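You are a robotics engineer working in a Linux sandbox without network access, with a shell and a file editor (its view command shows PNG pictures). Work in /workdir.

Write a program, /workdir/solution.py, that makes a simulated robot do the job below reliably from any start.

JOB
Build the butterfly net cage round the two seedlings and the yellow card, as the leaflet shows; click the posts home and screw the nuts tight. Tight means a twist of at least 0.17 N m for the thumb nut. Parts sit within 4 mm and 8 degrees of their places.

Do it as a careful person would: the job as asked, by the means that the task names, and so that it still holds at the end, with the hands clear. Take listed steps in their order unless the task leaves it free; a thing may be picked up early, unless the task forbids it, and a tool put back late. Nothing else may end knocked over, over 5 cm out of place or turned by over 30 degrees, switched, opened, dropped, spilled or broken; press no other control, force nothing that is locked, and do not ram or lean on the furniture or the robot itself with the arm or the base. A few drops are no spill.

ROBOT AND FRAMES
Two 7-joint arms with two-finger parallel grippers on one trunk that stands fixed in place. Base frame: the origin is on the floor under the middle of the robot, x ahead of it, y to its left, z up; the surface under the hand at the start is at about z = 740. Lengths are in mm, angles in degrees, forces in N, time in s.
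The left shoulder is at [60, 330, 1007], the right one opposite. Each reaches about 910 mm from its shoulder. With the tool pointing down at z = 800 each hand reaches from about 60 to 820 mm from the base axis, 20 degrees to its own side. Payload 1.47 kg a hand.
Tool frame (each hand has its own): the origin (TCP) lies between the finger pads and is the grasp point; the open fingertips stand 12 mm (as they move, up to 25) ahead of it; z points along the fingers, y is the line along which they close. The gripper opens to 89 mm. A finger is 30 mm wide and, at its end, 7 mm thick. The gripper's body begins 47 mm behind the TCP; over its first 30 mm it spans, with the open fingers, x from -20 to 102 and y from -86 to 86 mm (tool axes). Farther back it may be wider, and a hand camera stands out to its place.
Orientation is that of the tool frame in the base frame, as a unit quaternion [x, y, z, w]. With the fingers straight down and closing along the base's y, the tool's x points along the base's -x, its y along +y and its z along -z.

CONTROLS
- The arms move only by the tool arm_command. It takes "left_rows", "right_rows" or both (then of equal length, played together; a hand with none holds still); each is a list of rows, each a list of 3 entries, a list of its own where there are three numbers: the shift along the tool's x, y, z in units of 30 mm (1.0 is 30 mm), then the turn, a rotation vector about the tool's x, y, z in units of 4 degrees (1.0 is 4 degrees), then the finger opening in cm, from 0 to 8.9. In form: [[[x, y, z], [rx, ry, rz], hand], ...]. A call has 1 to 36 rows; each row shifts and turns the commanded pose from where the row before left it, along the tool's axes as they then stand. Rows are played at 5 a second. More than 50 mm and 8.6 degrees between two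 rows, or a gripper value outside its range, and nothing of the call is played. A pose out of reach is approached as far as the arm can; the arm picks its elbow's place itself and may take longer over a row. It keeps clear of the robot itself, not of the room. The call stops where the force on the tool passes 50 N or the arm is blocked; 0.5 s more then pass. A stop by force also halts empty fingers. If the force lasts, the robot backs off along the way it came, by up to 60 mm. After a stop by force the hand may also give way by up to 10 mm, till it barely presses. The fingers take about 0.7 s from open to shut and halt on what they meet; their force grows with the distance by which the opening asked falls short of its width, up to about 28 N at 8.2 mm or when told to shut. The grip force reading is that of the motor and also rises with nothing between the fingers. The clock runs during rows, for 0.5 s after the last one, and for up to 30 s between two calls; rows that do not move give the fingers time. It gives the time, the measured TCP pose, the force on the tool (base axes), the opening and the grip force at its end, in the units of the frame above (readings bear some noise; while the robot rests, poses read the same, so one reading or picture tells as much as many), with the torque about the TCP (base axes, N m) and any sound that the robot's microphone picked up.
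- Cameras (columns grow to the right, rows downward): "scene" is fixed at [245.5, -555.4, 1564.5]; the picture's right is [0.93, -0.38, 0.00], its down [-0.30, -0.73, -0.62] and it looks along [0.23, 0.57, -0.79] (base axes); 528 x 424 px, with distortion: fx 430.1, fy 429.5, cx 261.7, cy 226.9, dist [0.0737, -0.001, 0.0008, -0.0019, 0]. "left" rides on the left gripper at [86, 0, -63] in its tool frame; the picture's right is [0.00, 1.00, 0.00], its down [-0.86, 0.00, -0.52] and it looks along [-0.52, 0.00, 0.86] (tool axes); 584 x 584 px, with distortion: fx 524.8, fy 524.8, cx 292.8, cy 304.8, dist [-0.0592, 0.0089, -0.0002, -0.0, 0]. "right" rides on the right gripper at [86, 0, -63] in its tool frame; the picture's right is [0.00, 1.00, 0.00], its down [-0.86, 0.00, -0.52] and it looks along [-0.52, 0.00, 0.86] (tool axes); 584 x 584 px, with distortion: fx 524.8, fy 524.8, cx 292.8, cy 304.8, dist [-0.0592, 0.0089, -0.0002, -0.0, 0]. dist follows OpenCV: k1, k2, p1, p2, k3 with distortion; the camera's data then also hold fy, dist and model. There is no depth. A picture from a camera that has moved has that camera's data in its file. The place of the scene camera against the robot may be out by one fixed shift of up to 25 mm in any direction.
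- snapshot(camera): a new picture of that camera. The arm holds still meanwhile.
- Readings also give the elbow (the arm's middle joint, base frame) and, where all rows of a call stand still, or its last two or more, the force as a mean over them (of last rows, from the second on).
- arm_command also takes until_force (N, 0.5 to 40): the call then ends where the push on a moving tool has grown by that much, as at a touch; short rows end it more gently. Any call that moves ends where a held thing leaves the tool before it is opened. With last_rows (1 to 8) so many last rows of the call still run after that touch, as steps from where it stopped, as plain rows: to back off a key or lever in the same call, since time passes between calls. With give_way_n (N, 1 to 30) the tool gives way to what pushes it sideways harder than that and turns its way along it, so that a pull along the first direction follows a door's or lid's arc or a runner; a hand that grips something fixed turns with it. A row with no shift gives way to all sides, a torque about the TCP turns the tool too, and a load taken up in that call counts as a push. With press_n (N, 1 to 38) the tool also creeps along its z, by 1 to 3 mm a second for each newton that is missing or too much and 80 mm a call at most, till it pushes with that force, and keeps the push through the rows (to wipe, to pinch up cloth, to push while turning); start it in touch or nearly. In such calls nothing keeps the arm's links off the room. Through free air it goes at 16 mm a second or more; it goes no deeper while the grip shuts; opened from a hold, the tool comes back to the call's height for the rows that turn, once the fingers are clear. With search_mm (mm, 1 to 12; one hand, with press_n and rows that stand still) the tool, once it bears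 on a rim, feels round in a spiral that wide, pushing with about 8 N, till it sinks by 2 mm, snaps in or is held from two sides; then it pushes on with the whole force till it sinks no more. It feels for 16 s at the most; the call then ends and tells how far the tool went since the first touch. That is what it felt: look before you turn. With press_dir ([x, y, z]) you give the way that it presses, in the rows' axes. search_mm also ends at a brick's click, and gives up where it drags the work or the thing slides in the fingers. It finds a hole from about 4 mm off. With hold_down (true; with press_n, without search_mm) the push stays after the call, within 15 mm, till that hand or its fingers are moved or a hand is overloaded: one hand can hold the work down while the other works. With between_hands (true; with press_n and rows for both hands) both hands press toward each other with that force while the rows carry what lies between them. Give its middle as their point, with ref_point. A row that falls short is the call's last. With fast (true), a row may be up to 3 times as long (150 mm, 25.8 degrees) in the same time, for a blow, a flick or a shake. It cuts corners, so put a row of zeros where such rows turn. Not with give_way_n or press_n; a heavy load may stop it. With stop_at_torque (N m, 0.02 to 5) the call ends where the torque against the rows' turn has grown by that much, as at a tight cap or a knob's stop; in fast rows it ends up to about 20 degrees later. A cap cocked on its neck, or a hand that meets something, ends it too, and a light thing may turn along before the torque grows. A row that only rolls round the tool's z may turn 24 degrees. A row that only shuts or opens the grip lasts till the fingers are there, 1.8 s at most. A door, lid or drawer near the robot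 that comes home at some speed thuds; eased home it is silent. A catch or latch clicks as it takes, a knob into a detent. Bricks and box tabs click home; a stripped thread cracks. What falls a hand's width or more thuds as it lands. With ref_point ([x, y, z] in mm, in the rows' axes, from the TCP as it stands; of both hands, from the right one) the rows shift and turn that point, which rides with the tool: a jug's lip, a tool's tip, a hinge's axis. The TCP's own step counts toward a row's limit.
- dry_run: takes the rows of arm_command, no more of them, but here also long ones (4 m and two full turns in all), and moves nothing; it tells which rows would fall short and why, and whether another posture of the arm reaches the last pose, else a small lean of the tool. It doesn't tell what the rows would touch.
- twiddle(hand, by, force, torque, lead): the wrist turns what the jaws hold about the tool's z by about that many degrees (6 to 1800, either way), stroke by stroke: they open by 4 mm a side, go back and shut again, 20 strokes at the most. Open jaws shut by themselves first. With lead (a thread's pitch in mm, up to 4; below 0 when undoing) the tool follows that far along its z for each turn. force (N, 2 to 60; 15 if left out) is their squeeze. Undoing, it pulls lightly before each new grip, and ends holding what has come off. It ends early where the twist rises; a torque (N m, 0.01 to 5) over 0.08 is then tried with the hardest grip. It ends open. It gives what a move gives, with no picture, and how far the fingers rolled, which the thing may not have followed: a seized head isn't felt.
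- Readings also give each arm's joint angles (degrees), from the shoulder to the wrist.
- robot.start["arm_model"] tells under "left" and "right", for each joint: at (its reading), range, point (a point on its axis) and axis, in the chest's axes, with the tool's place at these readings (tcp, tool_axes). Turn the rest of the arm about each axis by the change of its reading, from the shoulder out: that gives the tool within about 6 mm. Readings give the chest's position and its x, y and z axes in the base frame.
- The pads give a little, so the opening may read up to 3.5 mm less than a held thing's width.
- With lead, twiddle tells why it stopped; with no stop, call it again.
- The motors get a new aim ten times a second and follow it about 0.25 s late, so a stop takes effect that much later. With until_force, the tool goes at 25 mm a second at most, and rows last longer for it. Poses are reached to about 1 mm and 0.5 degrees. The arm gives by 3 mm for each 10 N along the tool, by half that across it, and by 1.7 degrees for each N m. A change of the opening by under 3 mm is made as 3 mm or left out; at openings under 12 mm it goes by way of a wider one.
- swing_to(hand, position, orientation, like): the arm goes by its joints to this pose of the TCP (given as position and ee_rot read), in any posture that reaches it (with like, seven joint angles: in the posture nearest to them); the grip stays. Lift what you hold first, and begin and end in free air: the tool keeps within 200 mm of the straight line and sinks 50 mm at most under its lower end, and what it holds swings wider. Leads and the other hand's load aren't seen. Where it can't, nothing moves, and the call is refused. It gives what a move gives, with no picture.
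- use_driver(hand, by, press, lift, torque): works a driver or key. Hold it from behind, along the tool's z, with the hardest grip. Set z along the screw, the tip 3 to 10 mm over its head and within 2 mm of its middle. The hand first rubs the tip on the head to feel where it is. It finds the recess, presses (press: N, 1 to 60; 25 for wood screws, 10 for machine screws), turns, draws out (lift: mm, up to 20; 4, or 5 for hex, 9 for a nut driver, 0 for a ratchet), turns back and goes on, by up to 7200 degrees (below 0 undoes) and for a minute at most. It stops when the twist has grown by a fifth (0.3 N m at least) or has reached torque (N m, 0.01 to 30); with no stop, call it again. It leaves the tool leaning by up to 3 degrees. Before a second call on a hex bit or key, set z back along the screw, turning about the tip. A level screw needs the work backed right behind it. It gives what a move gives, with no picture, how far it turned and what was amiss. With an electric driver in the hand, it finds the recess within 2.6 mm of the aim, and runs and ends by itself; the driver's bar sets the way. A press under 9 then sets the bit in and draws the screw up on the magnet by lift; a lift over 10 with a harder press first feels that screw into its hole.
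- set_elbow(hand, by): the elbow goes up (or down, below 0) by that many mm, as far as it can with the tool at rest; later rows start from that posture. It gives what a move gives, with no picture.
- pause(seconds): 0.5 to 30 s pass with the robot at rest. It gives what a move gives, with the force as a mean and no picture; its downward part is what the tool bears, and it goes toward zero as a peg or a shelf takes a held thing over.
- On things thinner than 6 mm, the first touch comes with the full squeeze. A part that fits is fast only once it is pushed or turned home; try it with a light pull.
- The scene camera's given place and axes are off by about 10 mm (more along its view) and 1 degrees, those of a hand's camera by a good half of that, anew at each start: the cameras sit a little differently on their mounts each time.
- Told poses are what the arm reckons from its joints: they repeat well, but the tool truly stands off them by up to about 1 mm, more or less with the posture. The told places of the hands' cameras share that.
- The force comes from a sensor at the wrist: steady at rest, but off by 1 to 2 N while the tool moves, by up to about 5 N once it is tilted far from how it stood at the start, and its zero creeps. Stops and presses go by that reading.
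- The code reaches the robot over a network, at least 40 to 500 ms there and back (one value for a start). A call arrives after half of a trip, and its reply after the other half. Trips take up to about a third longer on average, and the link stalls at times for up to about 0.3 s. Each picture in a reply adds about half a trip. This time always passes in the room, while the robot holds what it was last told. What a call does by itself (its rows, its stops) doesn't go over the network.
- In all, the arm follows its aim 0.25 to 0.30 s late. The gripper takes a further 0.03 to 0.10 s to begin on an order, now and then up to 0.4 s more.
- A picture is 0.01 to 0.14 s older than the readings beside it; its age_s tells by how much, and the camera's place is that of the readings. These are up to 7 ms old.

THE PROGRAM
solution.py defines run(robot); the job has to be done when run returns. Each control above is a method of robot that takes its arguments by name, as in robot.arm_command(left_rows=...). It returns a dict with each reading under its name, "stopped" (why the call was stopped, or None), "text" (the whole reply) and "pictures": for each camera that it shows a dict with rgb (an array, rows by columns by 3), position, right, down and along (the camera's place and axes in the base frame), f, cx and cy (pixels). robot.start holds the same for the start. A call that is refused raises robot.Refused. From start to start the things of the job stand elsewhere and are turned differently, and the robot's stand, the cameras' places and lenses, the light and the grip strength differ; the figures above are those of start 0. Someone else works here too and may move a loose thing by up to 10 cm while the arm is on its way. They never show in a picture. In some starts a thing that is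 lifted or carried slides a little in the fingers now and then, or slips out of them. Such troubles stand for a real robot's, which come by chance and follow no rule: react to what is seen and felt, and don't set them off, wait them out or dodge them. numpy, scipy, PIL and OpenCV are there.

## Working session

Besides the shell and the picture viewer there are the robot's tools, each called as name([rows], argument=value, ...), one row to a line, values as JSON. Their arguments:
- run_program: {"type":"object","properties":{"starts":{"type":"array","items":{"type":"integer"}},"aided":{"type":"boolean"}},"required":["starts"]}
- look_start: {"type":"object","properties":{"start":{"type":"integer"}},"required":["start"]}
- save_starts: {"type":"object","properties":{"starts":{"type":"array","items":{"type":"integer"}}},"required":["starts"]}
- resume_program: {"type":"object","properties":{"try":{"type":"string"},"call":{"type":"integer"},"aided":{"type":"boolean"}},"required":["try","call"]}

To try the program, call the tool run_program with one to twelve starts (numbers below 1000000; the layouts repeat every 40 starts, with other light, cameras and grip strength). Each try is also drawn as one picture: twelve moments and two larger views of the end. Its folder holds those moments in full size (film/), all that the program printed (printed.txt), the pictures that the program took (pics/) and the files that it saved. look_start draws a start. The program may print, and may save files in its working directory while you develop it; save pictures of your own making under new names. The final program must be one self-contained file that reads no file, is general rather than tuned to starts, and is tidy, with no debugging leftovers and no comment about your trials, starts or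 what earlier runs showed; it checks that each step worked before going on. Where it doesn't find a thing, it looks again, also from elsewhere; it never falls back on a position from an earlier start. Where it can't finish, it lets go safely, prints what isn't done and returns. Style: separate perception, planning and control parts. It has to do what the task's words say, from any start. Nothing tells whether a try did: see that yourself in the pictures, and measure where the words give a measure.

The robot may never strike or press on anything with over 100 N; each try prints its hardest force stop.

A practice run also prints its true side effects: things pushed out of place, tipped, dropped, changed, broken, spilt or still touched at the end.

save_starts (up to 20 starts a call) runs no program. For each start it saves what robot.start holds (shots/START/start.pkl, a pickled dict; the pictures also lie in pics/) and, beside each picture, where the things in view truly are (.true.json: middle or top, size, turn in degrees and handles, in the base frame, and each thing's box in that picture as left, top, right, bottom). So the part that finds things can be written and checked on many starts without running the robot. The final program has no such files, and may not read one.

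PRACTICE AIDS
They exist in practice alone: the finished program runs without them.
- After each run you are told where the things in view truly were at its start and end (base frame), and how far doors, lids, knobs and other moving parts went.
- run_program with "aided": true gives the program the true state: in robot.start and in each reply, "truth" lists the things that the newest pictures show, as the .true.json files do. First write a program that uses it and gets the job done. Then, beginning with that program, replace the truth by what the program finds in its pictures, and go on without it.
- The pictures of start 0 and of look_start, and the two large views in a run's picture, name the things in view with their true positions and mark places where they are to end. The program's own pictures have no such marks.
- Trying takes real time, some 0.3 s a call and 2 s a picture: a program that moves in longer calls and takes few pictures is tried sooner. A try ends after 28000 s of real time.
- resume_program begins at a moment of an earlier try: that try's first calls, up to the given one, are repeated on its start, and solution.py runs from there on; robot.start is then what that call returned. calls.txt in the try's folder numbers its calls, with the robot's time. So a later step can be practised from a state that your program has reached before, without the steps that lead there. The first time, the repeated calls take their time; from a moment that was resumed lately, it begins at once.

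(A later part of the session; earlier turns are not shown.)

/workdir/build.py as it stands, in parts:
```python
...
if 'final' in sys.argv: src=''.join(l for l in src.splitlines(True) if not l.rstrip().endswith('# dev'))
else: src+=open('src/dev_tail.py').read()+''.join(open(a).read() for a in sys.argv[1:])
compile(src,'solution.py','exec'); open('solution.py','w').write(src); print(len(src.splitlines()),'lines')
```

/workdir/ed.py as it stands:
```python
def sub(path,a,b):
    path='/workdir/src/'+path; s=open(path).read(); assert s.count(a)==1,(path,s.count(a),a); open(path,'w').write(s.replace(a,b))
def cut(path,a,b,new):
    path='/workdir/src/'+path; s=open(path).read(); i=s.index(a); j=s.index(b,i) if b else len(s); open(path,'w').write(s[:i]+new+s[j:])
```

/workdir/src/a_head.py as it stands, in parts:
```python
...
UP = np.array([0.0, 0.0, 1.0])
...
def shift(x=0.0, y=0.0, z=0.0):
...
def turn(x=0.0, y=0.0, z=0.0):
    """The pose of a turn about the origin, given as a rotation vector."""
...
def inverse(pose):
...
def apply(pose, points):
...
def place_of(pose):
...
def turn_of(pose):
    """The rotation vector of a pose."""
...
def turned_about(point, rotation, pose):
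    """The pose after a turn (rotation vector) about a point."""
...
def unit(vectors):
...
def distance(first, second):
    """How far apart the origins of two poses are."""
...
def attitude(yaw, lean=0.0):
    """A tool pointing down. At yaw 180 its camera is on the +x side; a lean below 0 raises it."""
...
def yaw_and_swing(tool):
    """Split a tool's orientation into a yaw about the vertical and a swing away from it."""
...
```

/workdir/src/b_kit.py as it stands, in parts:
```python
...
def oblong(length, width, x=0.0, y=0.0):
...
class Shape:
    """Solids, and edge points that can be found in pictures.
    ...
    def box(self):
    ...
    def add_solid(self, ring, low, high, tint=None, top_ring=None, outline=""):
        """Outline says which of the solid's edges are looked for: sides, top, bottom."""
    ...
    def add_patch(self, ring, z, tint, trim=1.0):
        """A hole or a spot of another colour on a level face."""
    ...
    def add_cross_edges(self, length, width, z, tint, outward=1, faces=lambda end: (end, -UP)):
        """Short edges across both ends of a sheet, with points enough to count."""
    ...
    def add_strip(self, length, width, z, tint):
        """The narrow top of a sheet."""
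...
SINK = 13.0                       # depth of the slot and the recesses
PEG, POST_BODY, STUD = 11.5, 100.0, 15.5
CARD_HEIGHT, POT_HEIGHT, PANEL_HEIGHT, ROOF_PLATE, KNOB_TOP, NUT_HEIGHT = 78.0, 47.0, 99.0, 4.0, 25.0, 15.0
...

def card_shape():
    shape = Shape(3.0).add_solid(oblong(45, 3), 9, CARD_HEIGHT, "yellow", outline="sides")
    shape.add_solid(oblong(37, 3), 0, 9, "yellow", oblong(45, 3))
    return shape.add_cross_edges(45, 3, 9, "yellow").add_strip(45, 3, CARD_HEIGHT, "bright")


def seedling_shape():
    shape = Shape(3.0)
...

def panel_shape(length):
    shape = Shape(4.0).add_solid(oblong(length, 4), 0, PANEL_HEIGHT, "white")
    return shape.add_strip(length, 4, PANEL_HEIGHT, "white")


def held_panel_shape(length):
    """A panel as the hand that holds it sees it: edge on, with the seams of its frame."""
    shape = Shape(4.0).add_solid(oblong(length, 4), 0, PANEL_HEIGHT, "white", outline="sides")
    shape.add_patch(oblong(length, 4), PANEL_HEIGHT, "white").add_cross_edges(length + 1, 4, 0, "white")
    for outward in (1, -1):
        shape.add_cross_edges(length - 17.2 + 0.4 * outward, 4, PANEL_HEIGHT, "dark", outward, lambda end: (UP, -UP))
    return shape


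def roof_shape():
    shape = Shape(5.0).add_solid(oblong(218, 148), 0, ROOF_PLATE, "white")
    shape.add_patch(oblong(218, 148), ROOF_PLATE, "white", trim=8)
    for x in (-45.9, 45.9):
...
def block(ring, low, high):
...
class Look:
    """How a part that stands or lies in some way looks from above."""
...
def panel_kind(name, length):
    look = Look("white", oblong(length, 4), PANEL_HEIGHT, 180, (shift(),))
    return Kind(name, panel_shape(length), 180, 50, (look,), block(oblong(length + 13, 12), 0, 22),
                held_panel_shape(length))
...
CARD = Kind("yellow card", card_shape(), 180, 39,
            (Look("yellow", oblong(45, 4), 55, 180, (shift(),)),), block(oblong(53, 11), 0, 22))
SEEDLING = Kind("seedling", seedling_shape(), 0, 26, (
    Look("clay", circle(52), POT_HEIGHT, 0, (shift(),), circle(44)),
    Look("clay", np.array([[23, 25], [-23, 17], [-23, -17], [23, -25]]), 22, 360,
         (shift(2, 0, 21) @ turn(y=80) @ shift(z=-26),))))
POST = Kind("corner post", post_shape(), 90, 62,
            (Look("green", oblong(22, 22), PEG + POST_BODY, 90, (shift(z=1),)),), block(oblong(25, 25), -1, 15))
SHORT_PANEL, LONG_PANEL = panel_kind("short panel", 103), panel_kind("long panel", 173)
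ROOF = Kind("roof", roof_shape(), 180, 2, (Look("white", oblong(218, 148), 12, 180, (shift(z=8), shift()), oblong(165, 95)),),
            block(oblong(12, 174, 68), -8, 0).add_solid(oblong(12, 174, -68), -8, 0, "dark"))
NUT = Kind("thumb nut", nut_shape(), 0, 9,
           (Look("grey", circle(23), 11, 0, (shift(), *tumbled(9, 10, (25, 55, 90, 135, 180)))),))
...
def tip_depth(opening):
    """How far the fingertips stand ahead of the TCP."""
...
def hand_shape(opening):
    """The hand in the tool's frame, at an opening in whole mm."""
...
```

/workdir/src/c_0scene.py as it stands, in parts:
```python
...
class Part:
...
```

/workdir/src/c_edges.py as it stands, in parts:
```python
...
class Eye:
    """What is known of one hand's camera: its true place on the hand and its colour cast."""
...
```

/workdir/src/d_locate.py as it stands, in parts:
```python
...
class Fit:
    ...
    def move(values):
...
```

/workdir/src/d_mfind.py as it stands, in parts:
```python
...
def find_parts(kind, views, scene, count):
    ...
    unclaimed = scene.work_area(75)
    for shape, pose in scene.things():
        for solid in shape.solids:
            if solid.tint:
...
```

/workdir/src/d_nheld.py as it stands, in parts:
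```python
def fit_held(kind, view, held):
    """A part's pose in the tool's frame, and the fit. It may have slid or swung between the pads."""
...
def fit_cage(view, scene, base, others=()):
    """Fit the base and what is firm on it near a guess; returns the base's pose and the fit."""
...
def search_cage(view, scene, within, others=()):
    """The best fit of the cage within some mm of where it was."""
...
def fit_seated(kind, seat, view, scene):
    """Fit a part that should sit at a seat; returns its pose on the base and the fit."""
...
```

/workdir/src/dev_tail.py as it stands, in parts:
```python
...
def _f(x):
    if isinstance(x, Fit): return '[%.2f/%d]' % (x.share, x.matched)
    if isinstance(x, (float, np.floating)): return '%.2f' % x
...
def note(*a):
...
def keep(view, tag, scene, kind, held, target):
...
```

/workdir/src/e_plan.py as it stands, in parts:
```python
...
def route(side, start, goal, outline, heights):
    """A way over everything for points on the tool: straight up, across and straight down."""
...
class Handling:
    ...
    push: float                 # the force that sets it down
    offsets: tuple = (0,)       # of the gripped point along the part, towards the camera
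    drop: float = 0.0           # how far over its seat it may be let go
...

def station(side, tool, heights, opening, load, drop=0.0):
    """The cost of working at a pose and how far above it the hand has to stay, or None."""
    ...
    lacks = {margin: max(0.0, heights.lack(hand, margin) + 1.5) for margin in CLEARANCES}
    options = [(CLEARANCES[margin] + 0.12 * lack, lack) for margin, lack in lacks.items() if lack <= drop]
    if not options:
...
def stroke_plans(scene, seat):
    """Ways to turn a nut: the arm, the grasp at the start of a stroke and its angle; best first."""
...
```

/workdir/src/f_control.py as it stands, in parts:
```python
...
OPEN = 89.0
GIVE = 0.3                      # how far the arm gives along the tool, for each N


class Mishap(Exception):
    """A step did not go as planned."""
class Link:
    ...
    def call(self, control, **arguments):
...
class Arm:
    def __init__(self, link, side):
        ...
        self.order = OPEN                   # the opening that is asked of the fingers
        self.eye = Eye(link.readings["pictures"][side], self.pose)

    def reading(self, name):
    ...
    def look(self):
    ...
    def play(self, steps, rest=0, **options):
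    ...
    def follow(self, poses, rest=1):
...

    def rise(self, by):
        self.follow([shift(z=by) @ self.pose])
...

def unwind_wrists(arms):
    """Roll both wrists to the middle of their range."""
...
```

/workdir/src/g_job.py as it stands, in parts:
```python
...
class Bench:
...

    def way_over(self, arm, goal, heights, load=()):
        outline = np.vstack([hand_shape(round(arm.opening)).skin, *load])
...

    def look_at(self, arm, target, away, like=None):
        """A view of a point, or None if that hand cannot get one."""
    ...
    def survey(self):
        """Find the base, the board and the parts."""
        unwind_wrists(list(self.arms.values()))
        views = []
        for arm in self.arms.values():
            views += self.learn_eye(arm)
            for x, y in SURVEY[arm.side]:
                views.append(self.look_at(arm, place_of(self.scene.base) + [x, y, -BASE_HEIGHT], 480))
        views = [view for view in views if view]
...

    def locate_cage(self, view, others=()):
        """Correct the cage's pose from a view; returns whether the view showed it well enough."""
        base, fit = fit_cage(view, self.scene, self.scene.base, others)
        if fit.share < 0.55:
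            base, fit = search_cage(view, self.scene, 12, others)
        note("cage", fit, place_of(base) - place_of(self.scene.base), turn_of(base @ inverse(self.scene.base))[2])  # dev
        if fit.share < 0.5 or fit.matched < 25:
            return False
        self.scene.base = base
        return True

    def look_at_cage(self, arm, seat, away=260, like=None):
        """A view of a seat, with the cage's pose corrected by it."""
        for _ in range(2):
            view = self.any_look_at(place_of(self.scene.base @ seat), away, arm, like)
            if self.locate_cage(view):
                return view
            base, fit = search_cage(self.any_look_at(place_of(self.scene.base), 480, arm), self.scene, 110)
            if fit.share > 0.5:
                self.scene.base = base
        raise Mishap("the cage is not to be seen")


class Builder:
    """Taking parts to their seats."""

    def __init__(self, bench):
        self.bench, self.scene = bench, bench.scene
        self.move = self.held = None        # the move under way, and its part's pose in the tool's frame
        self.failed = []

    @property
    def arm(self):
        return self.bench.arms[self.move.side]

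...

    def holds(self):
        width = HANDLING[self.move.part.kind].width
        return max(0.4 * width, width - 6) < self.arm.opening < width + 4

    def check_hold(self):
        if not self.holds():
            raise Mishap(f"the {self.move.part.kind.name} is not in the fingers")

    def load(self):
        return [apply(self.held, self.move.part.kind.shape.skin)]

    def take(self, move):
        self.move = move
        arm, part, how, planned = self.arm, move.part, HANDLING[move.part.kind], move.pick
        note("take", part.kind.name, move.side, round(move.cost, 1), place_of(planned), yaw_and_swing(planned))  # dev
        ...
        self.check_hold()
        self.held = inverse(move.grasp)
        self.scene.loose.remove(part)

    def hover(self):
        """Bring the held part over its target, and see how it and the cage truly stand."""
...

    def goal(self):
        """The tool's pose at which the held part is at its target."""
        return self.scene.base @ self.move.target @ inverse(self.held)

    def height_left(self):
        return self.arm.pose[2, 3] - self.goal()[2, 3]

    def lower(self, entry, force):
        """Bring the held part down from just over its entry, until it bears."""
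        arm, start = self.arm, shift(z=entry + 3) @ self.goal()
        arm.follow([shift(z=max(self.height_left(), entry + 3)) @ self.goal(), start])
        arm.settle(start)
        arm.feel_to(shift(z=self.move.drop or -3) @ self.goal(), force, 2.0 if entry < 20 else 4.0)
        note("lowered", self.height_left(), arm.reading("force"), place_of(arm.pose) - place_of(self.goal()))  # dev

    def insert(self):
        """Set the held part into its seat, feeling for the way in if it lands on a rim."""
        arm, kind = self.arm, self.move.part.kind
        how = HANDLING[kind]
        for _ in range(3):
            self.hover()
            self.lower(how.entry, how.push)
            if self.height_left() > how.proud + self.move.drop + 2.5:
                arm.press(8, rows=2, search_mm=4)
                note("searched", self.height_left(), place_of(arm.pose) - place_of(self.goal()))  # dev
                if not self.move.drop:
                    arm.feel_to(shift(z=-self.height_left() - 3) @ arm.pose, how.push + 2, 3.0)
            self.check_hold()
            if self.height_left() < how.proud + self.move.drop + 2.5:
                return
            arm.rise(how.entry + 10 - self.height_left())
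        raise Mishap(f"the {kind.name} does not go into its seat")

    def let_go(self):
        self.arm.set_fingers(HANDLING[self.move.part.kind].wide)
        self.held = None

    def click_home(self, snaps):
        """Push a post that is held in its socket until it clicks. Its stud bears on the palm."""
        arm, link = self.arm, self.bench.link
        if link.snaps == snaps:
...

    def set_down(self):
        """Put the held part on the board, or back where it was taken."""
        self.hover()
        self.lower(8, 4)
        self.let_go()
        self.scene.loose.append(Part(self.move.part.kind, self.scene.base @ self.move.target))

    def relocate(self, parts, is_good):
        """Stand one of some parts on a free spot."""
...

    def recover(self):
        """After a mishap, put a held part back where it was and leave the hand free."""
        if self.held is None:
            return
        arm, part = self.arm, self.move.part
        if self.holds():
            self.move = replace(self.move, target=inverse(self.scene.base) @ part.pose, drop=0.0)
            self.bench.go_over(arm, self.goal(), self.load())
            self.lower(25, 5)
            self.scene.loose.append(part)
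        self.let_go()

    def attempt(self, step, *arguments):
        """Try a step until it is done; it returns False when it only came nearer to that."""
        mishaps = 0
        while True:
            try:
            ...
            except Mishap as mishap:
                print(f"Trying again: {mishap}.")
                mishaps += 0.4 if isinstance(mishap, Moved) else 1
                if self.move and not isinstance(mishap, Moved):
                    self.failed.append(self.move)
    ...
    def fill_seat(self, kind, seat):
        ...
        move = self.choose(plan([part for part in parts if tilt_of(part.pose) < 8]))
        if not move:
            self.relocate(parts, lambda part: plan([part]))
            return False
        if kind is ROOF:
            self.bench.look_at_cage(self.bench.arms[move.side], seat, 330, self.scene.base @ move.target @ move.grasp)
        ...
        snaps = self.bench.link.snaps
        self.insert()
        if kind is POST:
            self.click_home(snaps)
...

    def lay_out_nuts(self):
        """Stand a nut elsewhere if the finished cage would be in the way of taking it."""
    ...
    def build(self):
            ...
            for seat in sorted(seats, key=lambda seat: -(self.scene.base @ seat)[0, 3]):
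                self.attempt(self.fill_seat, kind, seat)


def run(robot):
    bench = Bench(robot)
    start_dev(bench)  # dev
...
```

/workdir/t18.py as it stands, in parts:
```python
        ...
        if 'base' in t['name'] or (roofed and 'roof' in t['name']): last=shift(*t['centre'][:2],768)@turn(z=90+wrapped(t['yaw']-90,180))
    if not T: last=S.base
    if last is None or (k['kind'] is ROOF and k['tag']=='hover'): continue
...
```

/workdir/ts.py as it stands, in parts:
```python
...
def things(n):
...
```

```bash
cd /workdir && sed -i 's/    if not T: last=S.base/    if "021_start0" not in rr: last=S.base/' t18.py && time python3 t18.py 021_start1 021_start2 021_start6 | cut -c1-150
```

```text
021_start1 120 hover yellow card ref 0.89 0.50 24 2.1 0.93 0.50 S | 0.9 0.93 0.50 S | 10.7 0.28 0.33 S
021_start14 205 hover corner post ref 0.78 0.50 67 0.0 0.87 0.72 S | 0.0 0.88 0.76  | 0.0 0.89 0.76 S
021_start14 241 hover corner post ref 0.81 0.47 61 0.0 0.82 0.48 S | 0.0 0.87 0.47 S | 0.0 0.88 0.52 S
021_start14 284 hover corner post ref 0.74 0.49 44 0.0 0.74 0.49 S | 0.0 0.74 0.50 S | 0.1 0.74 0.49 S
021_start22 220 hover corner post ref 0.81 0.49 71 0.1 0.91 0.70 S | 0.1 0.90 0.70 S | 0.1 0.87 0.62 S
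021_start6 194 hover corner post ref 0.77 0.38 61 0.0 0.87 0.52 S | 0.0 0.87 0.52 S | 0.0 0.87 0.55 S
021_start6 374 seated short panel ref 0.78 0.65 189 0.0 0.76 0.64 S | 0.0 0.80 0.72  | 7.4 0.52 0.19 S
021_start6 402 seated long panel ref 0.77 0.41 206 0.0 0.80 0.46 S | 0.0 0.78 0.41 S | 0.0 0.80 0.44 S
021_start6 423 hover long panel ref 0.64 0.47 72 0.3 0.71 0.66 S | 0.3 0.71 0.65 S | 19.3 0.30 0.25 S
('hover', 'corner post') 16 share [0.74 0.88] weakest [0.38 0.76] err [0.1  0.27]
('hover', 'long panel') 2 share [0.64 0.75] weakest [0.47 0.61] err [ 9.67 19.31]
('hover', 'seedling') 9 share [0.85 0.96] weakest [0.66 0.83] err [0.02 0.35]
('hover', 'short panel') 5 share [0.71 0.72] weakest [0.57 0.65] err [0.16 0.73]
('hover', 'yellow card') 5 share [0.89 0.99] weakest [0.5  0.97] err [ 0.02 10.72]
('seated', 'corner post') 15 share [0.78 0.84] weakest [0.65 0.78] err [0.03 0.18]
('seated', 'long panel') 2 share [0.77 0.84] weakest [0.41 0.49] err [0.16 0.29]
('seated', 'seedling') 8 share [0.87 0.97] weakest [0.82 0.92] err [0.02 0.04]
('seated', 'short panel') 5 share [0.74 0.79] weakest [0.65 0.75] err [0.06 7.42]
('seated', 'yellow card') 4 share [0.91 0.93] weakest [0.78 0.84] err [0. 0.]
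real	0m39.958s
user	0m39.861s
sys	0m0.575s
```

```bash
cd /workdir && cat > p2.py <<'E'
from ed import *
# shapes
cut('b_kit.py','def card_shape','def seedling_shape','''def card_shape():
    shape = Shape(3.0).add_solid(oblong(45, 3), 4.8, CARD_HEIGHT, "yellow", outline="sides")
    shape.add_solid(oblong(37, 3), 0, 4.8, "yellow", oblong(45, 3))
    return shape.add_cross_edges(45, 3, 4.8, "yellow").add_strip(45, 3, CARD_HEIGHT, "bright")


''')
cut('b_kit.py','def panel_shape','def roof_shape','''def panel_shape(length):
    shape = Shape(4.0).add_solid(oblong(length, 4), 0, PANEL_HEIGHT - 8, "white")
    shape.add_solid(oblong(length, 4), PANEL_HEIGHT - 8, PANEL_HEIGHT, "white", oblong(length - 5, 4))
    return shape.add_strip(length - 5, 4, PANEL_HEIGHT, "white")


def held_panel_shape(length):
    """A panel as the hand that holds it sees it: edge on, with the seams of its frame."""
    shape = Shape(4.0).add_solid(oblong(length, 4), 4, PANEL_HEIGHT - 8, "white", outline="sides")
    shape.add_solid(oblong(length, 4), PANEL_HEIGHT - 8, PANEL_HEIGHT, "white", oblong(length - 5, 4), "sides")
    shape.add_patch(oblong(length - 5, 4), PANEL_HEIGHT, "white").add_cross_edges(length, 4, 4, "white")
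    for outward in (1, -1):
        shape.add_cross_edges(length - 22.2 + 0.4 * outward, 4, PANEL_HEIGHT, "dark", outward, lambda end: (UP, -UP))
    return shape


''')
sub('b_kit.py','Look("white", oblong(length, 4), PANEL_HEIGHT','Look("white", oblong(length - 5, 4), PANEL_HEIGHT')
sub('b_kit.py','block(oblong(length + 13, 12), 0, 22)','block(oblong(length + 8, 12), 0, 22)')
sub('b_kit.py','panel_kind("short panel", 103), panel_kind("long panel", 173)','panel_kind("short panel", 108), panel_kind("long panel", 178)')
sub('d_mfind.py','''    for shape, pose in scene.things():
        for solid in shape.solids:''','''    for shape, pose in replace(scene, holders=[]).things():
        for solid in shape.solids:''')
# handling
cut('e_plan.py','    offsets: tuple = (0,)','def station','''    seated: float               # how far over its seat it may come to bear once it is in
    offsets: tuple = (0,)       # of the gripped point along the part, towards the camera
    drop: float = 0.0           # how far over its seat it may be let go
    aside: float = 0.0          # how far beside its seat it is held to be looked at
    floor: float = 0.0          # the lowest height on the part that the fingers may come to


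SMALL_LEANS = (0, -8, -15, -22, -30, 8, 15, 22, 30)
ALL_LEANS = (*SMALL_LEANS, -38, -45, -52, -60, 38, 45, 52, 60)
PANEL_PADS = ((0, 36), (0, 28), (0, 20))
HANDLING = {
    CARD: Handling(3, 0, 18, CARD_HEIGHT, ((0, 42), (0, 30)), SMALL_LEANS, 180, SINK, 4, 4, aside=14),
    SEEDLING: Handling(50, 46, 70, POT_HEIGHT - 2, ((0, 18), (0, 11)), ALL_LEANS, 15, SINK, 4, 4),
    POST: Handling(22, 0, 42, PEG + POST_BODY, ((0, 52),), (0, -8, -15, -22, 8, 15), 90, PEG, 6, 3.5, aside=14),
    SHORT_PANEL: Handling(4, 0, 18, PANEL_HEIGHT, PANEL_PADS, ALL_LEANS, 180, POST_BODY, 6, 3, (0, -15, 15), 25),
    LONG_PANEL: Handling(4, 0, 18, PANEL_HEIGHT, PANEL_PADS, ALL_LEANS, 180, POST_BODY, 6, 3,
                         (18, 40, -20, -40, -58), 25),
    ROOF: Handling(25, 0, 45, KNOB_TOP, ((0, 18), (0, 15), (0, 13)), (0, -8, -15, -22, 8, 15), 15, STUD, 5, 4.5,
                   floor=ROOF_PLATE + 2.5),
    NUT: Handling(25, 0, 40, 9.5, ((0, 6.5), (7, 5), (-7, 5), (0, 4)), ALL_LEANS, 18, STUD - ROOF_PLATE, 5, 10.5,
                  aside=14),
}


def grasp_styles(kind):
    """Ways to hold a part: a cost and the tool's pose in the part's frame, camera towards +x."""
    how = HANDLING[kind]
    for lean, (x, depth), (number, offset) in itertools.product(how.leans, how.pads, enumerate(how.offsets)):
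        pad = shift(x, 0, tip_depth(how.width) - depth)
        style = shift(offset, 0, how.height) @ attitude(180, lean) @ inverse(pad)
        if apply(style, hand_shape(how.width).skin)[:, 2].min() >= how.floor:
            yield abs(lean) * (0.04 if lean > 0 else 0.03) + 0.12 * (how.pads[0][1] - depth) + 0.3 * number, style


''')
sub('e_plan.py','CLEARANCES[margin] + 0.12 * lack','CLEARANCES[margin] + 0.06 * lack')
# control
cut('f_control.py','def unwind_wrists',None,'')
sub('f_control.py','''        self.eye = Eye(''','''        self.load = np.zeros((0, 3))        # points on what it holds, in the tool's frame
        self.eye = Eye(''')
sub('f_control.py','''    def rise(self, by):''','''    def swing_to(self, goal):
        """Go to a pose by the joints, into the posture from which the whole board is in reach."""
        self.link.call("swing_to", hand=self.side, position=place_of(goal).tolist(),
                       orientation=Rotation.from_matrix(goal[:3, :3]).as_quat().tolist(), like=POSTURE)

    def twist(self, point):
        """The torque on the tool about the vertical through a point, in N m."""
        lever = (place_of(self.pose) - point) / 1000
        return float((self.reading("moment") + np.cross(lever, self.reading("force")))[2])

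    def rise(self, by):''')
sub('f_control.py','''GIVE = 0.3                      # how far the arm gives along the tool, for each N
''','''POSTURE = [0, -25, 0, 100, 0, 100, 0]       # joint angles with the elbow up and the wrist unwound
''')
s=open('src/f_control.py').read().rstrip()+'\n'; open('src/f_control.py','w').write(s)
# bench
cut('g_job.py','    def way_over','    def look_at(','''    def way_over(self, arm, goal, heights):
        outline = np.vstack([hand_shape(round(arm.opening)).skin, arm.load])
        return route(arm.side, arm.pose, goal, outline, heights)

    def rest(self, arm):
        if distance(arm.pose, RESTS[arm.side]) > 20:
            way = self.way_over(arm, RESTS[arm.side], self.heights())
            arm.follow(way[:1])
            arm.follow(way[1:])
            if abs(arm.reading("joint angles")[2]) > 60 and not len(arm.load):
                arm.swing_to(RESTS[arm.side])

    def make_room(self, arm):
        for other in self.arms.values():
            if other is not arm:
                self.rest(other)

    def go_over(self, arm, goal):
        """Take a hand to above a pose, clear of everything, with the other hand out of the way."""
        self.make_room(arm)
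        way = self.way_over(arm, goal, self.heights())
        if distance(arm.pose, way[0]) > 1:
            arm.follow(way[:1], rest=0)
        arm.follow(way[1:], rest=0)

    def go_to(self, arm, goal):
        self.go_over(arm, goal)
        arm.follow([goal])

''')
sub('g_job.py','''        unwind_wrists(list(self.arms.values()))
''','''        for arm in self.arms.values():
            arm.swing_to(RESTS[arm.side])
            note("swung", arm.reading("joint angles"))  # dev
''')
cut('g_job.py','    def locate_cage','class Builder','''    def locate_cage(self, view, others=()):
        """Correct the cage's pose from a view; returns whether the view showed it well enough."""
        results = [fit_cage(view, self.scene, self.scene.base, others)]
        if results[0][1].share < 0.75 or results[0][1].weakest < 0.5:
            results.append(search_cage(view, self.scene, 12, others))
        base, fit = max(results, key=lambda result: result[1].share + result[1].weakest)
        note("cage", fit, place_of(base) - place_of(self.scene.base), turn_of(base @ inverse(self.scene.base))[2])  # dev
        least = 0.58 if distance(base, self.scene.base) < 4 else 0.72
        if fit.share < least or fit.weakest < least - 0.25 or fit.matched < 25:
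            return False
        self.scene.base = base
        return True

    def find_cage(self, arm):
        """Look at the cage from high up, where it shows even if it was moved."""
        view = self.any_look_at(place_of(self.scene.base), 450, arm)
        if not self.locate_cage(view):
            base, fit = search_cage(view, self.scene, 110)
            note("cage far", fit, place_of(base) - place_of(self.scene.base))  # dev
            if fit.share > 0.5:
                self.scene.base = base

    def look_at_cage(self, arm, seat, away=260, like=None):
        """A view of a seat, with the cage's pose corrected by it."""
        for _ in range(2):
            view = self.any_look_at(place_of(self.scene.base @ seat), away, arm, like)
            if self.locate_cage(view):
                return view
            self.find_cage(arm)
            away, like = away + 80, None
        raise Mishap("the cage is not to be seen")


''')
cut('g_job.py','    def holds(self)','    def take(self','''    def holds(self):
        how = HANDLING[self.move.part.kind]
        return max(0.4 * how.width, how.width - 6, how.squeeze + 1) < self.arm.opening < how.width + 4

    def check_hold(self):
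        if not self.holds():
            raise Mishap(f"the {self.move.part.kind.name} is not in the fingers")

    def hold(self, held):
        """Note the held part's pose in the tool's frame, or None for an empty hand."""
        self.held = held
        self.arm.load = np.zeros((0, 3)) if held is None else apply(held, self.move.part.kind.shape.skin)

''')
sub('g_job.py','        self.held = inverse(move.grasp)\n','        self.hold(inverse(move.grasp))\n')
cut('g_job.py','    def hover(self)','    def click_home','''    def goal(self):
        """The tool's pose at which the held part is at its target."""
        return self.scene.base @ self.move.target @ inverse(self.held)

    def height_left(self):
        return self.arm.pose[2, 3] - self.goal()[2, 3]

    def hover(self, entry):
        """Bring the held part over its target and see how it sits in the fingers; returns the view."""
        arm, kind = self.arm, self.move.part.kind
        aside = -unit(self.goal()[:2, 0]) * HANDLING[kind].aside
        self.bench.go_over(arm, shift(*aside, entry + 15) @ self.goal())
        arm.play([], rest=2)
        self.check_hold()
        view = arm.look()
        held, fit = fit_held(kind, view, self.held)
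        note("held", fit, place_of(self.move.grasp @ held), turn_of(self.move.grasp @ held), arm.opening)  # dev
        keep(view, "hover", self.scene, kind, self.held, self.move.target)  # dev
        if fit.share > 0.5:
            self.hold(held)
        return view

    def aim(self, entry):
        """Hover over a seat, and make sure of where the cage stands."""
        kind, view = self.move.part.kind, self.hover(entry)
        if kind is not ROOF and not self.bench.locate_cage(view, [(kind.shape, view.tool @ self.held)]):
            self.bench.find_cage(self.arm)
            view = self.hover(entry)
            self.bench.locate_cage(view, [(kind.shape, view.tool @ self.held)])

    def lower(self, entry, force):
        """Bring the held part down from just over its entry, until it bears."""
        arm, start = self.arm, shift(z=entry + 3) @ self.goal()
        arm.follow([shift(z=max(self.height_left(), entry + 3)) @ self.goal(), start])
        arm.settle(start)
        arm.feel_to(shift(z=self.move.drop or -3) @ self.goal(), force, 2.0 if entry < 20 else 4.0)
        note("lowered", self.height_left(), arm.reading("force"), place_of(arm.pose) - place_of(self.goal()))  # dev

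    def insert(self, entry, approach):
        """Set the held part into its target, feeling for the way in if it lands on a rim."""
        arm, kind = self.arm, self.move.part.kind
        how = HANDLING[kind]
        for _ in range(3):
            approach(entry)
            self.lower(entry, how.push)
            if self.height_left() > how.seated + self.move.drop:
                arm.press(8, rows=2, search_mm=4)
                note("searched", self.height_left(), place_of(arm.pose) - place_of(self.goal()))  # dev
                if self.height_left() > how.seated + self.move.drop:
                    arm.feel_to(shift(z=(self.move.drop or -3) - self.height_left()) @ arm.pose, how.push, 3.0)
            self.check_hold()
            if self.height_left() < how.seated + self.move.drop:
                return
            arm.rise(entry + 10 - self.height_left())
        raise Mishap(f"the {kind.name} does not go in")

    def let_go(self):
        self.arm.set_fingers(HANDLING[self.move.part.kind].wide)
        self.hold(None)

''')
cut('g_job.py','    def set_down','    def relocate','''    def set_down(self):
        """Stand the held part on the board, or in its holder."""
        kind = self.move.part.kind
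        self.insert(kind.holder.box.top[0, 2] + 1 if kind.holder else 6, self.hover)
        self.let_go()
        self.scene.loose.append(Part(kind, self.scene.base @ self.move.target))

''')
cut('g_job.py','    def recover','    def attempt','''    def recover(self):
        """After a mishap, put a held part back where it was, or look for one that fell."""
        if self.held is None:
            return
        part = self.move.part
        if self.holds():
            self.move = replace(self.move, target=inverse(self.scene.base) @ part.pose, drop=0.0)
            try:
                return self.set_down()
            except Mishap as mishap:
                print(f"Putting it back failed: {mishap}.")
        where = place_of(self.arm.pose @ self.held)
        self.let_go()
        self.bench.search(part.kind, where)

''')
sub('g_job.py','''        if not move:
            self.relocate(parts, lambda part: plan([part]))''','''        if not move:
            if kind not in (SEEDLING, NUT):
                raise Mishap(f"no {kind.name} can be got at")
            self.relocate(parts, lambda part: plan([part]))''')
cut('g_job.py','        self.insert()\n','    def lay_out_nuts','''        self.insert(HANDLING[kind].entry, self.aim)
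        if kind is POST:
            self.click_home(snaps)
        elif kind is NUT:
            self.arm.press(5, rows=6, give_way_n=1.5)
            note("pressed", self.height_left(), self.arm.reading("force"))  # dev
        self.let_go()
        self.scene.built.append((kind, seat))
        return True

    def check_seat(self, kind, seat):
        top = seat @ shift(z=HANDLING[kind].height)
        view = self.bench.look_at_cage(self.arm, top, 330 if kind is ROOF else 240, self.arm.pose @ turn(y=-15))
        pose, fit = fit_seated(kind, seat, view, self.scene)
        note("seated", kind.name, fit, place_of(inverse(seat) @ pose), turn_of(inverse(seat) @ pose))  # dev
        keep(view, "seated", self.scene, kind, None, seat)  # dev
        return True

    def tighten(self, seat):
        """Screw a nut down, stroke by stroke."""
        for side, grasp, angle in stroke_plans(self.scene, seat)[:12]:
            arm, start = self.bench.arms[side], self.scene.base @ seat @ grasp
            self.bench.make_room(arm)
            arc = [turned_about(place_of(self.scene.base @ seat), (0, 0, -by), start) for by in np.arange(0, angle + 1, 18)]
            if arm.reaches(self.bench.way_over(arm, start, self.bench.heights()), arc):
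                break
        else:
            raise Mishap("no hand can turn a nut")
        self.bench.look_at_cage(arm, seat, 200, start)
        axis, start = place_of(self.scene.base @ seat), self.scene.base @ seat @ grasp
        note("tighten", side, angle, yaw_and_swing(start))  # dev
        arm.set_fingers(40)
        self.bench.go_over(arm, start)
        arm.follow([shift(z=20) @ start])
        arm.settle(shift(z=20) @ start, 0.8)
        arm.feel_to(start, 5, 5.0)

        def step(by):
            return inverse(start) @ shift(z=by / 360) @ turned_about(axis, (0, 0, by), start)

        def turned():
            return (-turn_of(arm.pose @ inverse(start))[2] + 20) % 360 - 20

        total = 0
        for stroke in range(int(7 * 360 / angle)):
            arm.settle(start, 0.7)
            zero = arm.twist(axis)
            arm.order = 0
            push = inverse(start) @ shift(z=-0.7) @ start
            stopped = arm.play([shift(), push] + [step(-angle / np.ceil(angle / 8))] * int(np.ceil(angle / 8)), rest=1, stop_at_torque=0.06)
            note("stroke", stroke, total + turned(), zero, arm.twist(axis) - zero, arm.reading("force"), arm.opening, place_of(arm.pose @ inverse(grasp)) - axis, str(stopped)[:60])  # dev
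            done = False
            while stopped and turned() < angle - 3 and not done:
                arm.play([step(-1.5)] * 2, rest=2)
                note("   slow", total + turned(), "%.3f" % (arm.twist(axis) - zero), arm.reading("force"))  # dev
                done = arm.twist(axis) - zero > 0.26
            done = arm.twist(axis) - zero > 0.26
            total += turned()
            arm.order = 40
            if done:
                arm.play([], rest=2)
                break
            count = int(np.ceil(turned() / 22))
            arm.play([shift()] + [step(turned() / count)] * count + [inverse(push)], rest=1, fast=True)
        view = self.bench.look_at_cage(arm, seat, 240, arm.pose @ turn(y=-15))
        pose, fit = fit_seated(NUT, seat, view, self.scene)
        note("screwed", total, fit, place_of(inverse(seat) @ pose))  # dev
        keep(view, "screwed", self.scene, NUT, None, seat)  # dev
        return True

''')
sub('g_job.py','''                self.attempt(self.fill_seat, kind, seat)
''','''                self.attempt(self.fill_seat, kind, seat)
                self.attempt(self.check_seat, kind, seat)
                if kind is NUT:
                    self.attempt(self.tighten, seat)
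''')
sub('g_job.py','''                print(f"Trying again: {mishap}.")
''','''                print(f"Trying again: {mishap}.")
                note("MISHAP", mishap)  # dev
''')
sub('dev_tail.py',"'[%.2f/%d]' % (x.share, x.matched)","'[%.2f %.2f/%d]' % (x.share, x.weakest, x.matched)")
E
cp -r src src_bak1; python3 p2.py && python3 build.py && (python3 t12.py 0 1 2 3 5 8 > o1.txt & python3 t12.py 11 14 20 23 33 37 > o2.txt; wait; cat o1.txt o2.txt); grep -h "gripped" runs/021*/log.txt | awk '{print $4}' | sort -n | uniq -c | tr '\n' ';'
```

```text
1899 lines
0 [514. -20.] 19 s caR 0.4 l0 | seL -0.2 l0 | seR -0.2 l0 | poL -0.1 l0 | poR -0.1 l0 | poL 0.3 l15 | poR -0.2 l0 | paR 1.2 l0 d14 | paR 1.2 l0 d14 | paR 0.5 l0 | paR 0.5 l0 | roL 0.0 l0 | nuR -0.1 l0 | nuL -0.1 l0 | nu NONE | sR144 l0 | sL144 l0 | sR144 l0 | sL144 l0
1 [664. 130.] 11 s caR 1.3 l30 | seL -0.1 l0 | seL 0.0 l0 | poL 0.4 l15 | poL -0.0 l0 | poL -0.0 l0 | poL 1.0 l22 | paL 1.4 l8 d15 | paL 2.0 l30 d16 | paL 4.9 l45 d7 | paR 3.4 l30 | roL 0.0 l0 | nuL 0.4 l15 | nuL -0.1 l0 | nuL 3.5 l45 | nu NONE | sL108 l22 | sR144 l0 | sL144 l0 | sL144 l0
2 [564. -20.] 20 s caR 0.4 l0 | seL -0.2 l0 | seR -0.2 l0 | poR 0.1 l0 | poL 0.2 l8 | poR 0.5 l0 | poR -0.1 l0 | paR 1.2 l0 d14 | paR 1.2 l0 d14 | paR 0.6 l0 | paR 0.5 l0 | roL 0.0 l0 | nuR 0.1 l8 | nuL -0.1 l0 | nuL -0.2 l0 | nu NONE | sR144 l0 | sR144 l0 | sL144 l0 | sL144 l0
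3 [664. 130.] 15 s caR 1.3 l30 | seL -0.2 l0 | seL 0.0 l0 | poL 0.4 l15 | poL -0.0 l0 | poL -0.0 l0 | poL 1.0 l22 | paL 1.4 l8 d15 | paL 2.0 l30 d16 | paL 4.9 l45 d7 | paR 3.4 l30 | roL 0.0 l0 | nuL 0.4 l15 | nuL -0.1 l0 | nuL -0.1 l0 | nuR 2.3 l52 | sL108 l22 | sR144 l0 | sL144 l0 | sL144 l0
5 [664. 130.] 17 s caR 1.3 l30 | seL -0.2 l0 | seL 0.0 l0 | poL 0.4 l15 | poL -0.0 l0 | poL -0.0 l0 | poL 1.0 l22 | paL 1.4 l8 d15 | paL 2.0 l30 d16 | paL 4.9 l45 d7 | paR 3.4 l30 | roL 0.0 l0 | nuL 0.4 l15 | nuL -0.1 l0 | nuL -0.1 l0 | nuL 0.3 l0 | sL108 l22 | sR144 l0 | sL144 l0 | sL144 l0
8 [464.  80.] 26 s caR 0.4 l0 | seL -0.2 l0 | seR -0.3 l0 | poL -0.1 l0 | poL -0.1 l0 | poL -0.1 l0 | poR -0.1 l0 | paL 1.0 l0 d14 | paL 0.9 l0 d14 | paR 0.3 l0 | paR 0.3 l0 | roL 0.0 l0 | nuL -0.3 l0 | nuL -0.2 l0 | nuL 0.5 l0 | nuR 1.4 l45 | sL144 l0 | sR144 l0 | sL144 l0 | sR144 l0
11 [664. -20.] 13 s caR 0.4 l0 | seL 0.3 l15 | poR 0.4 l8 | poL 0.7 l22 | poR 0.5 l0 | poR -0.1 l0 | paR 1.2 l0 d14 | paR 1.0 l22 | paR 2.4 l38 | paR 2.6 l0 | roL 0.6 l8 | nuR 0.1 l8 | nuL 0.3 l8 | nuR 0.1 l0 | nu NONE | sR108 l8 | sR144 l0 | sL108 l15 | sL144 l0
14 [514.  80.] 25 s caR 0.4 l0 | seL -0.2 l0 | seR -0.0 l8 | poL -0.1 l0 | poL -0.1 l0 | poL -0.1 l0 | poR -0.2 l0 | paL 1.0 l0 d14 | paL 0.9 l0 d14 | paR 0.6 l8 | paR 0.4 l0 | roL 0.0 l0 | nuL -0.3 l0 | nuL -0.2 l0 | nuL -0.1 l0 | nuL 0.1 l0 | sL144 l0 | sR144 l0 | sL144 l0 | sR144 l0
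20 [614.  80.] 20 s caR 0.5 l0 | seL -0.2 l0 | seL 0.0 l0 | poL 0.2 l8 | poL -0.1 l0 | poL -0.0 l0 | poR 0.1 l8 | paR 1.1 l0 d14 | paL 1.8 l22 d16 | paR 1.8 l38 | paR 0.6 l8 | roL 0.0 l0 | nuL -0.0 l8 | nuL -0.2 l0 | nuL -0.1 l0 | nuR 0.1 l8 | sR108 l8 | sL144 l0 | sL144 l0 | sL144 l0
23 [664. -20.] 17 s caR 0.4 l0 | seL 0.3 l15 | seL 0.1 l0 | poR 0.4 l8 | poL 0.7 l22 | poR 0.5 l0 | poR -0.1 l0 | paR 1.2 l0 d14 | paR 2.0 l22 d16 | paR 2.4 l38 | paR 2.6 l0 | roL 0.6 l8 | nuR 0.1 l8 | nuL 0.3 l8 | nuR 0.2 l0 | nuR 2.3 l0 | sR108 l8 | sR144 l0 | sL108 l15 | sL144 l0
33 [564.  30.] 27 s caR 0.4 l0 | seL -0.2 l0 | seR 0.0 l8 | poR 0.1 l0 | poL -0.1 l0 | poL 0.1 l8 | poR -0.2 l0 | paR 1.1 l0 d14 | paR 1.6 l8 d15 | paR 0.9 l15 | paR 0.4 l0 | roL 0.0 l0 | nuR -0.1 l0 | nuL -0.2 l0 | nuL -0.1 l0 | nuR -0.1 l0 | sR144 l0 | sR144 l0 | sL144 l0 | sL144 l0
37 [614. -70.] 18 s caR 0.3 l0 | seL 0.0 l8 | seR -0.2 l0 | poR 0.1 l0 | poL 0.2 l8 | poR 0.5 l0 | poR -0.1 l0 | paR 1.2 l0 d14 | paR 1.6 l0 d14 | paR 1.0 l15 | paR 0.5 l0 | roL 0.6 l8 | nuR -0.2 l0 | nuL 0.1 l8 | nu NONE | nu NONE | sR144 l0 | sR144 l0 | sL108 l8 | sR144 l0
      1 0.00;      1 2.70;      4 2.80;      2 2.90;      3 3.80;     10 4.00;     12 22.00;      8 22.10;      2 23.20;      1 24.40;      7 24.80;      1 48.80;      3 49.20;      4 49.30;      4 49.60;
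```

run_program(starts=[14,1,0,29], aided=true)

```text
start 14: the program ran to its end; ended at 976 s after 642 calls; force stops 1, the hardest at 61 N; side effects: none; picture: runs/023_start14/film.png
truly, at the start (base frame, mm): yellow pest card middle [489.0, -285.0, 789.0], turned -90.0 degrees; cauliflower seedling middle [452.0, 250.0, 794.0], turned -135.0 degrees; cauliflower seedling middle [337.0, 96.0, 794.0], turned -131.0 degrees; long net panel middle [629.0, -190.0, 799.0], turned -90.0 degrees; long net panel middle [574.0, -190.0, 799.0], turned -90.0 degrees; short net panel middle [519.0, -155.0, 799.0], turned -90.0 degrees; short net panel middle [464.0, -155.0, 799.0], turned -90.0 degrees; net roof middle [579.0, 355.0, 771.0], turned -90.0 degrees; corner post middle [379.0, -90.0, 814.0], turned -90.0 degrees; corner post middle [379.0, -155.0, 814.0], turned -90.0 degrees; corner post middle [379.0, -220.0, 814.0], turned -90.0 degrees; corner post middle [379.0, -285.0, 814.0], turned -90.0 degrees; thumb nut middle [342.0, 508.0, 757.0], turned 32.0 degrees; thumb nut middle [465.0, 368.0, 757.0], turned 75.0 degrees; thumb nut middle [338.0, 251.0, 757.0], turned 26.0 degrees; thumb nut middle [454.0, 444.0, 757.0], turned -45.0 degrees
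truly, at the end (base frame, mm): yellow pest card middle [518.0, 84.0, 794.0], turned 180.0 degrees; cauliflower seedling middle [518.0, 37.0, 799.0], turned 180.0 degrees; cauliflower seedling middle [520.0, 131.0, 799.0], turned -131.0 degrees; long net panel middle [459.0, 83.0, 817.0], turned -90.0 degrees; long net panel middle [579.0, 84.0, 817.0], turned -90.0 degrees; short net panel middle [517.0, -11.0, 817.0], turned 0.0 degrees; short net panel middle [519.0, 179.0, 817.0], turned 0.0 degrees; net roof middle [518.0, 85.0, 881.0], turned -90.0 degrees; corner post middle [458.0, -11.0, 820.0], turned -90.0 degrees; corner post middle [579.0, 179.0, 820.0], turned 0.0 degrees; corner post middle [578.0, -11.0, 820.0], turned 0.0 degrees; corner post middle [459.0, 179.0, 820.0], turned 0.0 degrees; thumb nut middle [344.0, 509.0, 757.0], turned 32.0 degrees; thumb nut middle [467.0, 369.0, 757.0], turned 75.0 degrees; thumb nut middle [578.0, -11.0, 884.0], turned 8.0 degrees; thumb nut middle [579.0, 179.0, 880.0], turned -72.0 degrees
Trying again: no hand can look there.
Trying again: no hand can look there.
Trying again: no hand can look there.
Not done: no hand can look there.

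start 1: the program ran to its end; ended at 1338 s after 703 calls; force stops 1, the hardest at 50 N; side effects: none; picture: runs/023_start1/film.png
truly, at the start (base frame, mm): yellow pest card middle [639.0, -235.0, 789.0], turned -90.0 degrees; cauliflower seedling middle [589.0, 320.0, 794.0], turned -90.0 degrees; cauliflower seedling middle [589.0, 410.0, 794.0], turned -50.0 degrees; long net panel middle [779.0, -140.0, 799.0], turned -90.0 degrees; long net panel middle [724.0, -140.0, 799.0], turned -90.0 degrees; short net panel middle [669.0, -105.0, 799.0], turned -90.0 degrees; short net panel middle [614.0, -105.0, 799.0], turned -90.0 degrees; net roof middle [729.0, 405.0, 771.0], turned -90.0 degrees; corner post middle [529.0, -40.0, 814.0], turned -90.0 degrees; corner post middle [529.0, -105.0, 814.0], turned -90.0 degrees; corner post middle [529.0, -170.0, 814.0], turned -90.0 degrees; corner post middle [529.0, -235.0, 814.0], turned -90.0 degrees; thumb nut middle [513.0, 444.0, 757.0], turned -8.0 degrees; thumb nut middle [459.0, 513.0, 750.0], turned 51.0 degrees; thumb nut middle [592.0, 499.0, 757.0], turned 8.0 degrees; thumb nut middle [456.0, 188.0, 747.0], turned -133.0 degrees
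truly, at the end (base frame, mm): yellow pest card middle [663.0, 132.0, 794.0], turned 178.0 degrees; cauliflower seedling middle [663.0, 85.0, 799.0], turned -152.0 degrees; cauliflower seedling middle [665.0, 179.0, 799.0], turned -37.0 degrees; long net panel middle [603.0, 133.0, 817.0], turned -92.0 degrees; long net panel middle [723.0, 131.0, 817.0], turned -92.0 degrees; short net panel middle [660.0, 38.0, 817.0], turned 178.0 degrees; short net panel middle [666.0, 228.0, 817.0], turned -2.0 degrees; net roof middle [664.0, 133.0, 881.0], turned -92.0 degrees; corner post middle [721.0, 35.0, 820.0], turned -92.0 degrees; corner post middle [726.0, 225.0, 820.0], turned -2.0 degrees; corner post middle [606.0, 229.0, 820.0], turned -2.0 degrees; corner post middle [601.0, 39.0, 820.0], turned -92.0 degrees; thumb nut middle [721.0, 35.0, 884.0], turned -62.0 degrees; thumb nut middle [504.0, 49.0, 757.0], turned 12.0 degrees; thumb nut middle [726.0, 225.0, 880.0], turned -26.0 degrees; thumb nut middle [456.0, 188.0, 747.0], turned -133.0 degrees
Trying again: a corner post is a little off.
Trying again: a short panel is a little off.
Trying again: the right arm did not get there: out of reach.
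Putting it back failed: the right arm did not get there: out of reach.
Trying again: a roof is a little off.
Trying again: a thumb nut is a little off.
Trying again: no hand can look there.
Trying again: no hand can look there.
Trying again: no hand can look there.
Not done: no hand can look there.

start 0: the program ran to its end; ended at 1112 s after 665 calls; force stops 1, the hardest at 52 N; side effects: none; picture: runs/023_start0/film.png
truly, at the start (base frame, mm): yellow pest card middle [489.0, -385.0, 789.0], turned -90.0 degrees; cauliflower seedling middle [439.0, 170.0, 794.0], turned -90.0 degrees; cauliflower seedling middle [370.0, 54.0, 794.0], turned 178.0 degrees; long net panel middle [629.0, -290.0, 799.0], turned -90.0 degrees; long net panel middle [574.0, -290.0, 799.0], turned -90.0 degrees; short net panel middle [519.0, -255.0, 799.0], turned -90.0 degrees; short net panel middle [464.0, -255.0, 799.0], turned -90.0 degrees; net roof middle [579.0, 255.0, 771.0], turned -90.0 degrees; corner post middle [379.0, -190.0, 814.0], turned -90.0 degrees; corner post middle [379.0, -255.0, 814.0], turned -90.0 degrees; corner post middle [379.0, -320.0, 814.0], turned -90.0 degrees; corner post middle [379.0, -385.0, 814.0], turned -90.0 degrees; thumb nut middle [348.0, 418.0, 751.0], turned -13.0 degrees; thumb nut middle [394.0, 392.0, 757.0], turned -23.0 degrees; thumb nut middle [342.0, 187.0, 757.0], turned 1.0 degrees; cage base middle [514.0, -20.0, 759.0], turned -90.0 degrees
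truly, at the end (base frame, mm): cauliflower seedling middle [519.0, 30.0, 799.0], turned -90.0 degrees; cauliflower seedling middle [519.0, -64.0, 799.0], turned 163.0 degrees; long net panel middle [458.0, -18.0, 817.0], turned -90.0 degrees; short net panel middle [518.0, 78.0, 817.0], turned -180.0 degrees; short net panel middle [518.0, -112.0, 817.0], turned -180.0 degrees; net roof middle [519.0, -18.0, 881.0], turned -90.0 degrees; corner post middle [577.0, 78.0, 820.0], turned 1.0 degrees; corner post middle [579.0, -112.0, 820.0], turned -90.0 degrees; corner post middle [459.0, -113.0, 820.0], turned -89.0 degrees; corner post middle [457.0, 77.0, 820.0], turned 0.0 degrees; thumb nut middle [579.0, -112.0, 880.0], turned -147.0 degrees
Trying again: the left arm did not get there: stopped in row 19 (left hand): the held thing left the tool; the commanded pose is now the measured one.
Trying again: no hand can look there.
Trying again: no hand can look there.
Trying again: no hand can look there.
Not done: no hand can look there.

start 29: the program ran to its end; ended at 1048 s after 639 calls; force stops 0; side effects: none; picture: runs/023_start29/film.png
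truly, at the start (base frame, mm): yellow pest card middle [489.0, -385.0, 789.0], turned -90.0 degrees; cauliflower seedling middle [439.0, 170.0, 794.0], turned -90.0 degrees; cauliflower seedling middle [335.0, 465.0, 764.0], turned -3.0 degrees; long net panel middle [629.0, -290.0, 799.0], turned -90.0 degrees; long net panel middle [574.0, -290.0, 799.0], turned -90.0 degrees; short net panel middle [519.0, -255.0, 799.0], turned -90.0 degrees; short net panel middle [464.0, -255.0, 799.0], turned -90.0 degrees; net roof middle [579.0, 255.0, 771.0], turned -90.0 degrees; corner post middle [379.0, -190.0, 814.0], turned -90.0 degrees; corner post middle [379.0, -255.0, 814.0], turned -90.0 degrees; corner post middle [379.0, -320.0, 814.0], turned -90.0 degrees; corner post middle [379.0, -385.0, 814.0], turned -90.0 degrees; thumb nut middle [322.0, 171.0, 757.0], turned -80.0 degrees; thumb nut middle [333.0, 49.0, 757.0], turned 94.0 degrees; thumb nut middle [461.0, 382.0, 757.0], turned 55.0 degrees; thumb nut middle [332.0, 296.0, 757.0], turned -107.0 degrees
truly, at the end (base frame, mm): cauliflower seedling middle [511.0, 29.0, 799.0], turned -93.0 degrees; cauliflower seedling middle [507.0, -64.0, 799.0], turned 136.0 degrees; long net panel middle [448.0, -15.0, 817.0], turned -92.0 degrees; long net panel middle [568.0, -19.0, 818.0], turned -92.0 degrees; short net panel middle [504.0, -111.0, 818.0], turned 178.0 degrees; short net panel middle [512.0, 78.0, 817.0], turned 178.0 degrees; net roof middle [508.0, -18.0, 881.0], turned -93.0 degrees; corner post middle [564.0, -115.0, 820.0], turned -92.0 degrees; corner post middle [572.0, 75.0, 820.0], turned -2.0 degrees; corner post middle [444.0, -110.0, 820.0], turned -92.0 degrees; corner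 post middle [452.0, 80.0, 820.0], turned 88.0 degrees; thumb nut middle [322.0, 171.0, 757.0], turned -80.0 degrees; thumb nut middle [572.0, 75.0, 880.0], turned 62.0 degrees; thumb nut middle [461.0, 382.0, 757.0], turned 55.0 degrees; thumb nut middle [332.0, 296.0, 757.0], turned -108.0 degrees
Trying again: no hand can look there.
Trying again: no hand can look there.
Trying again: no hand can look there.
Not done: no hand can look there.
```

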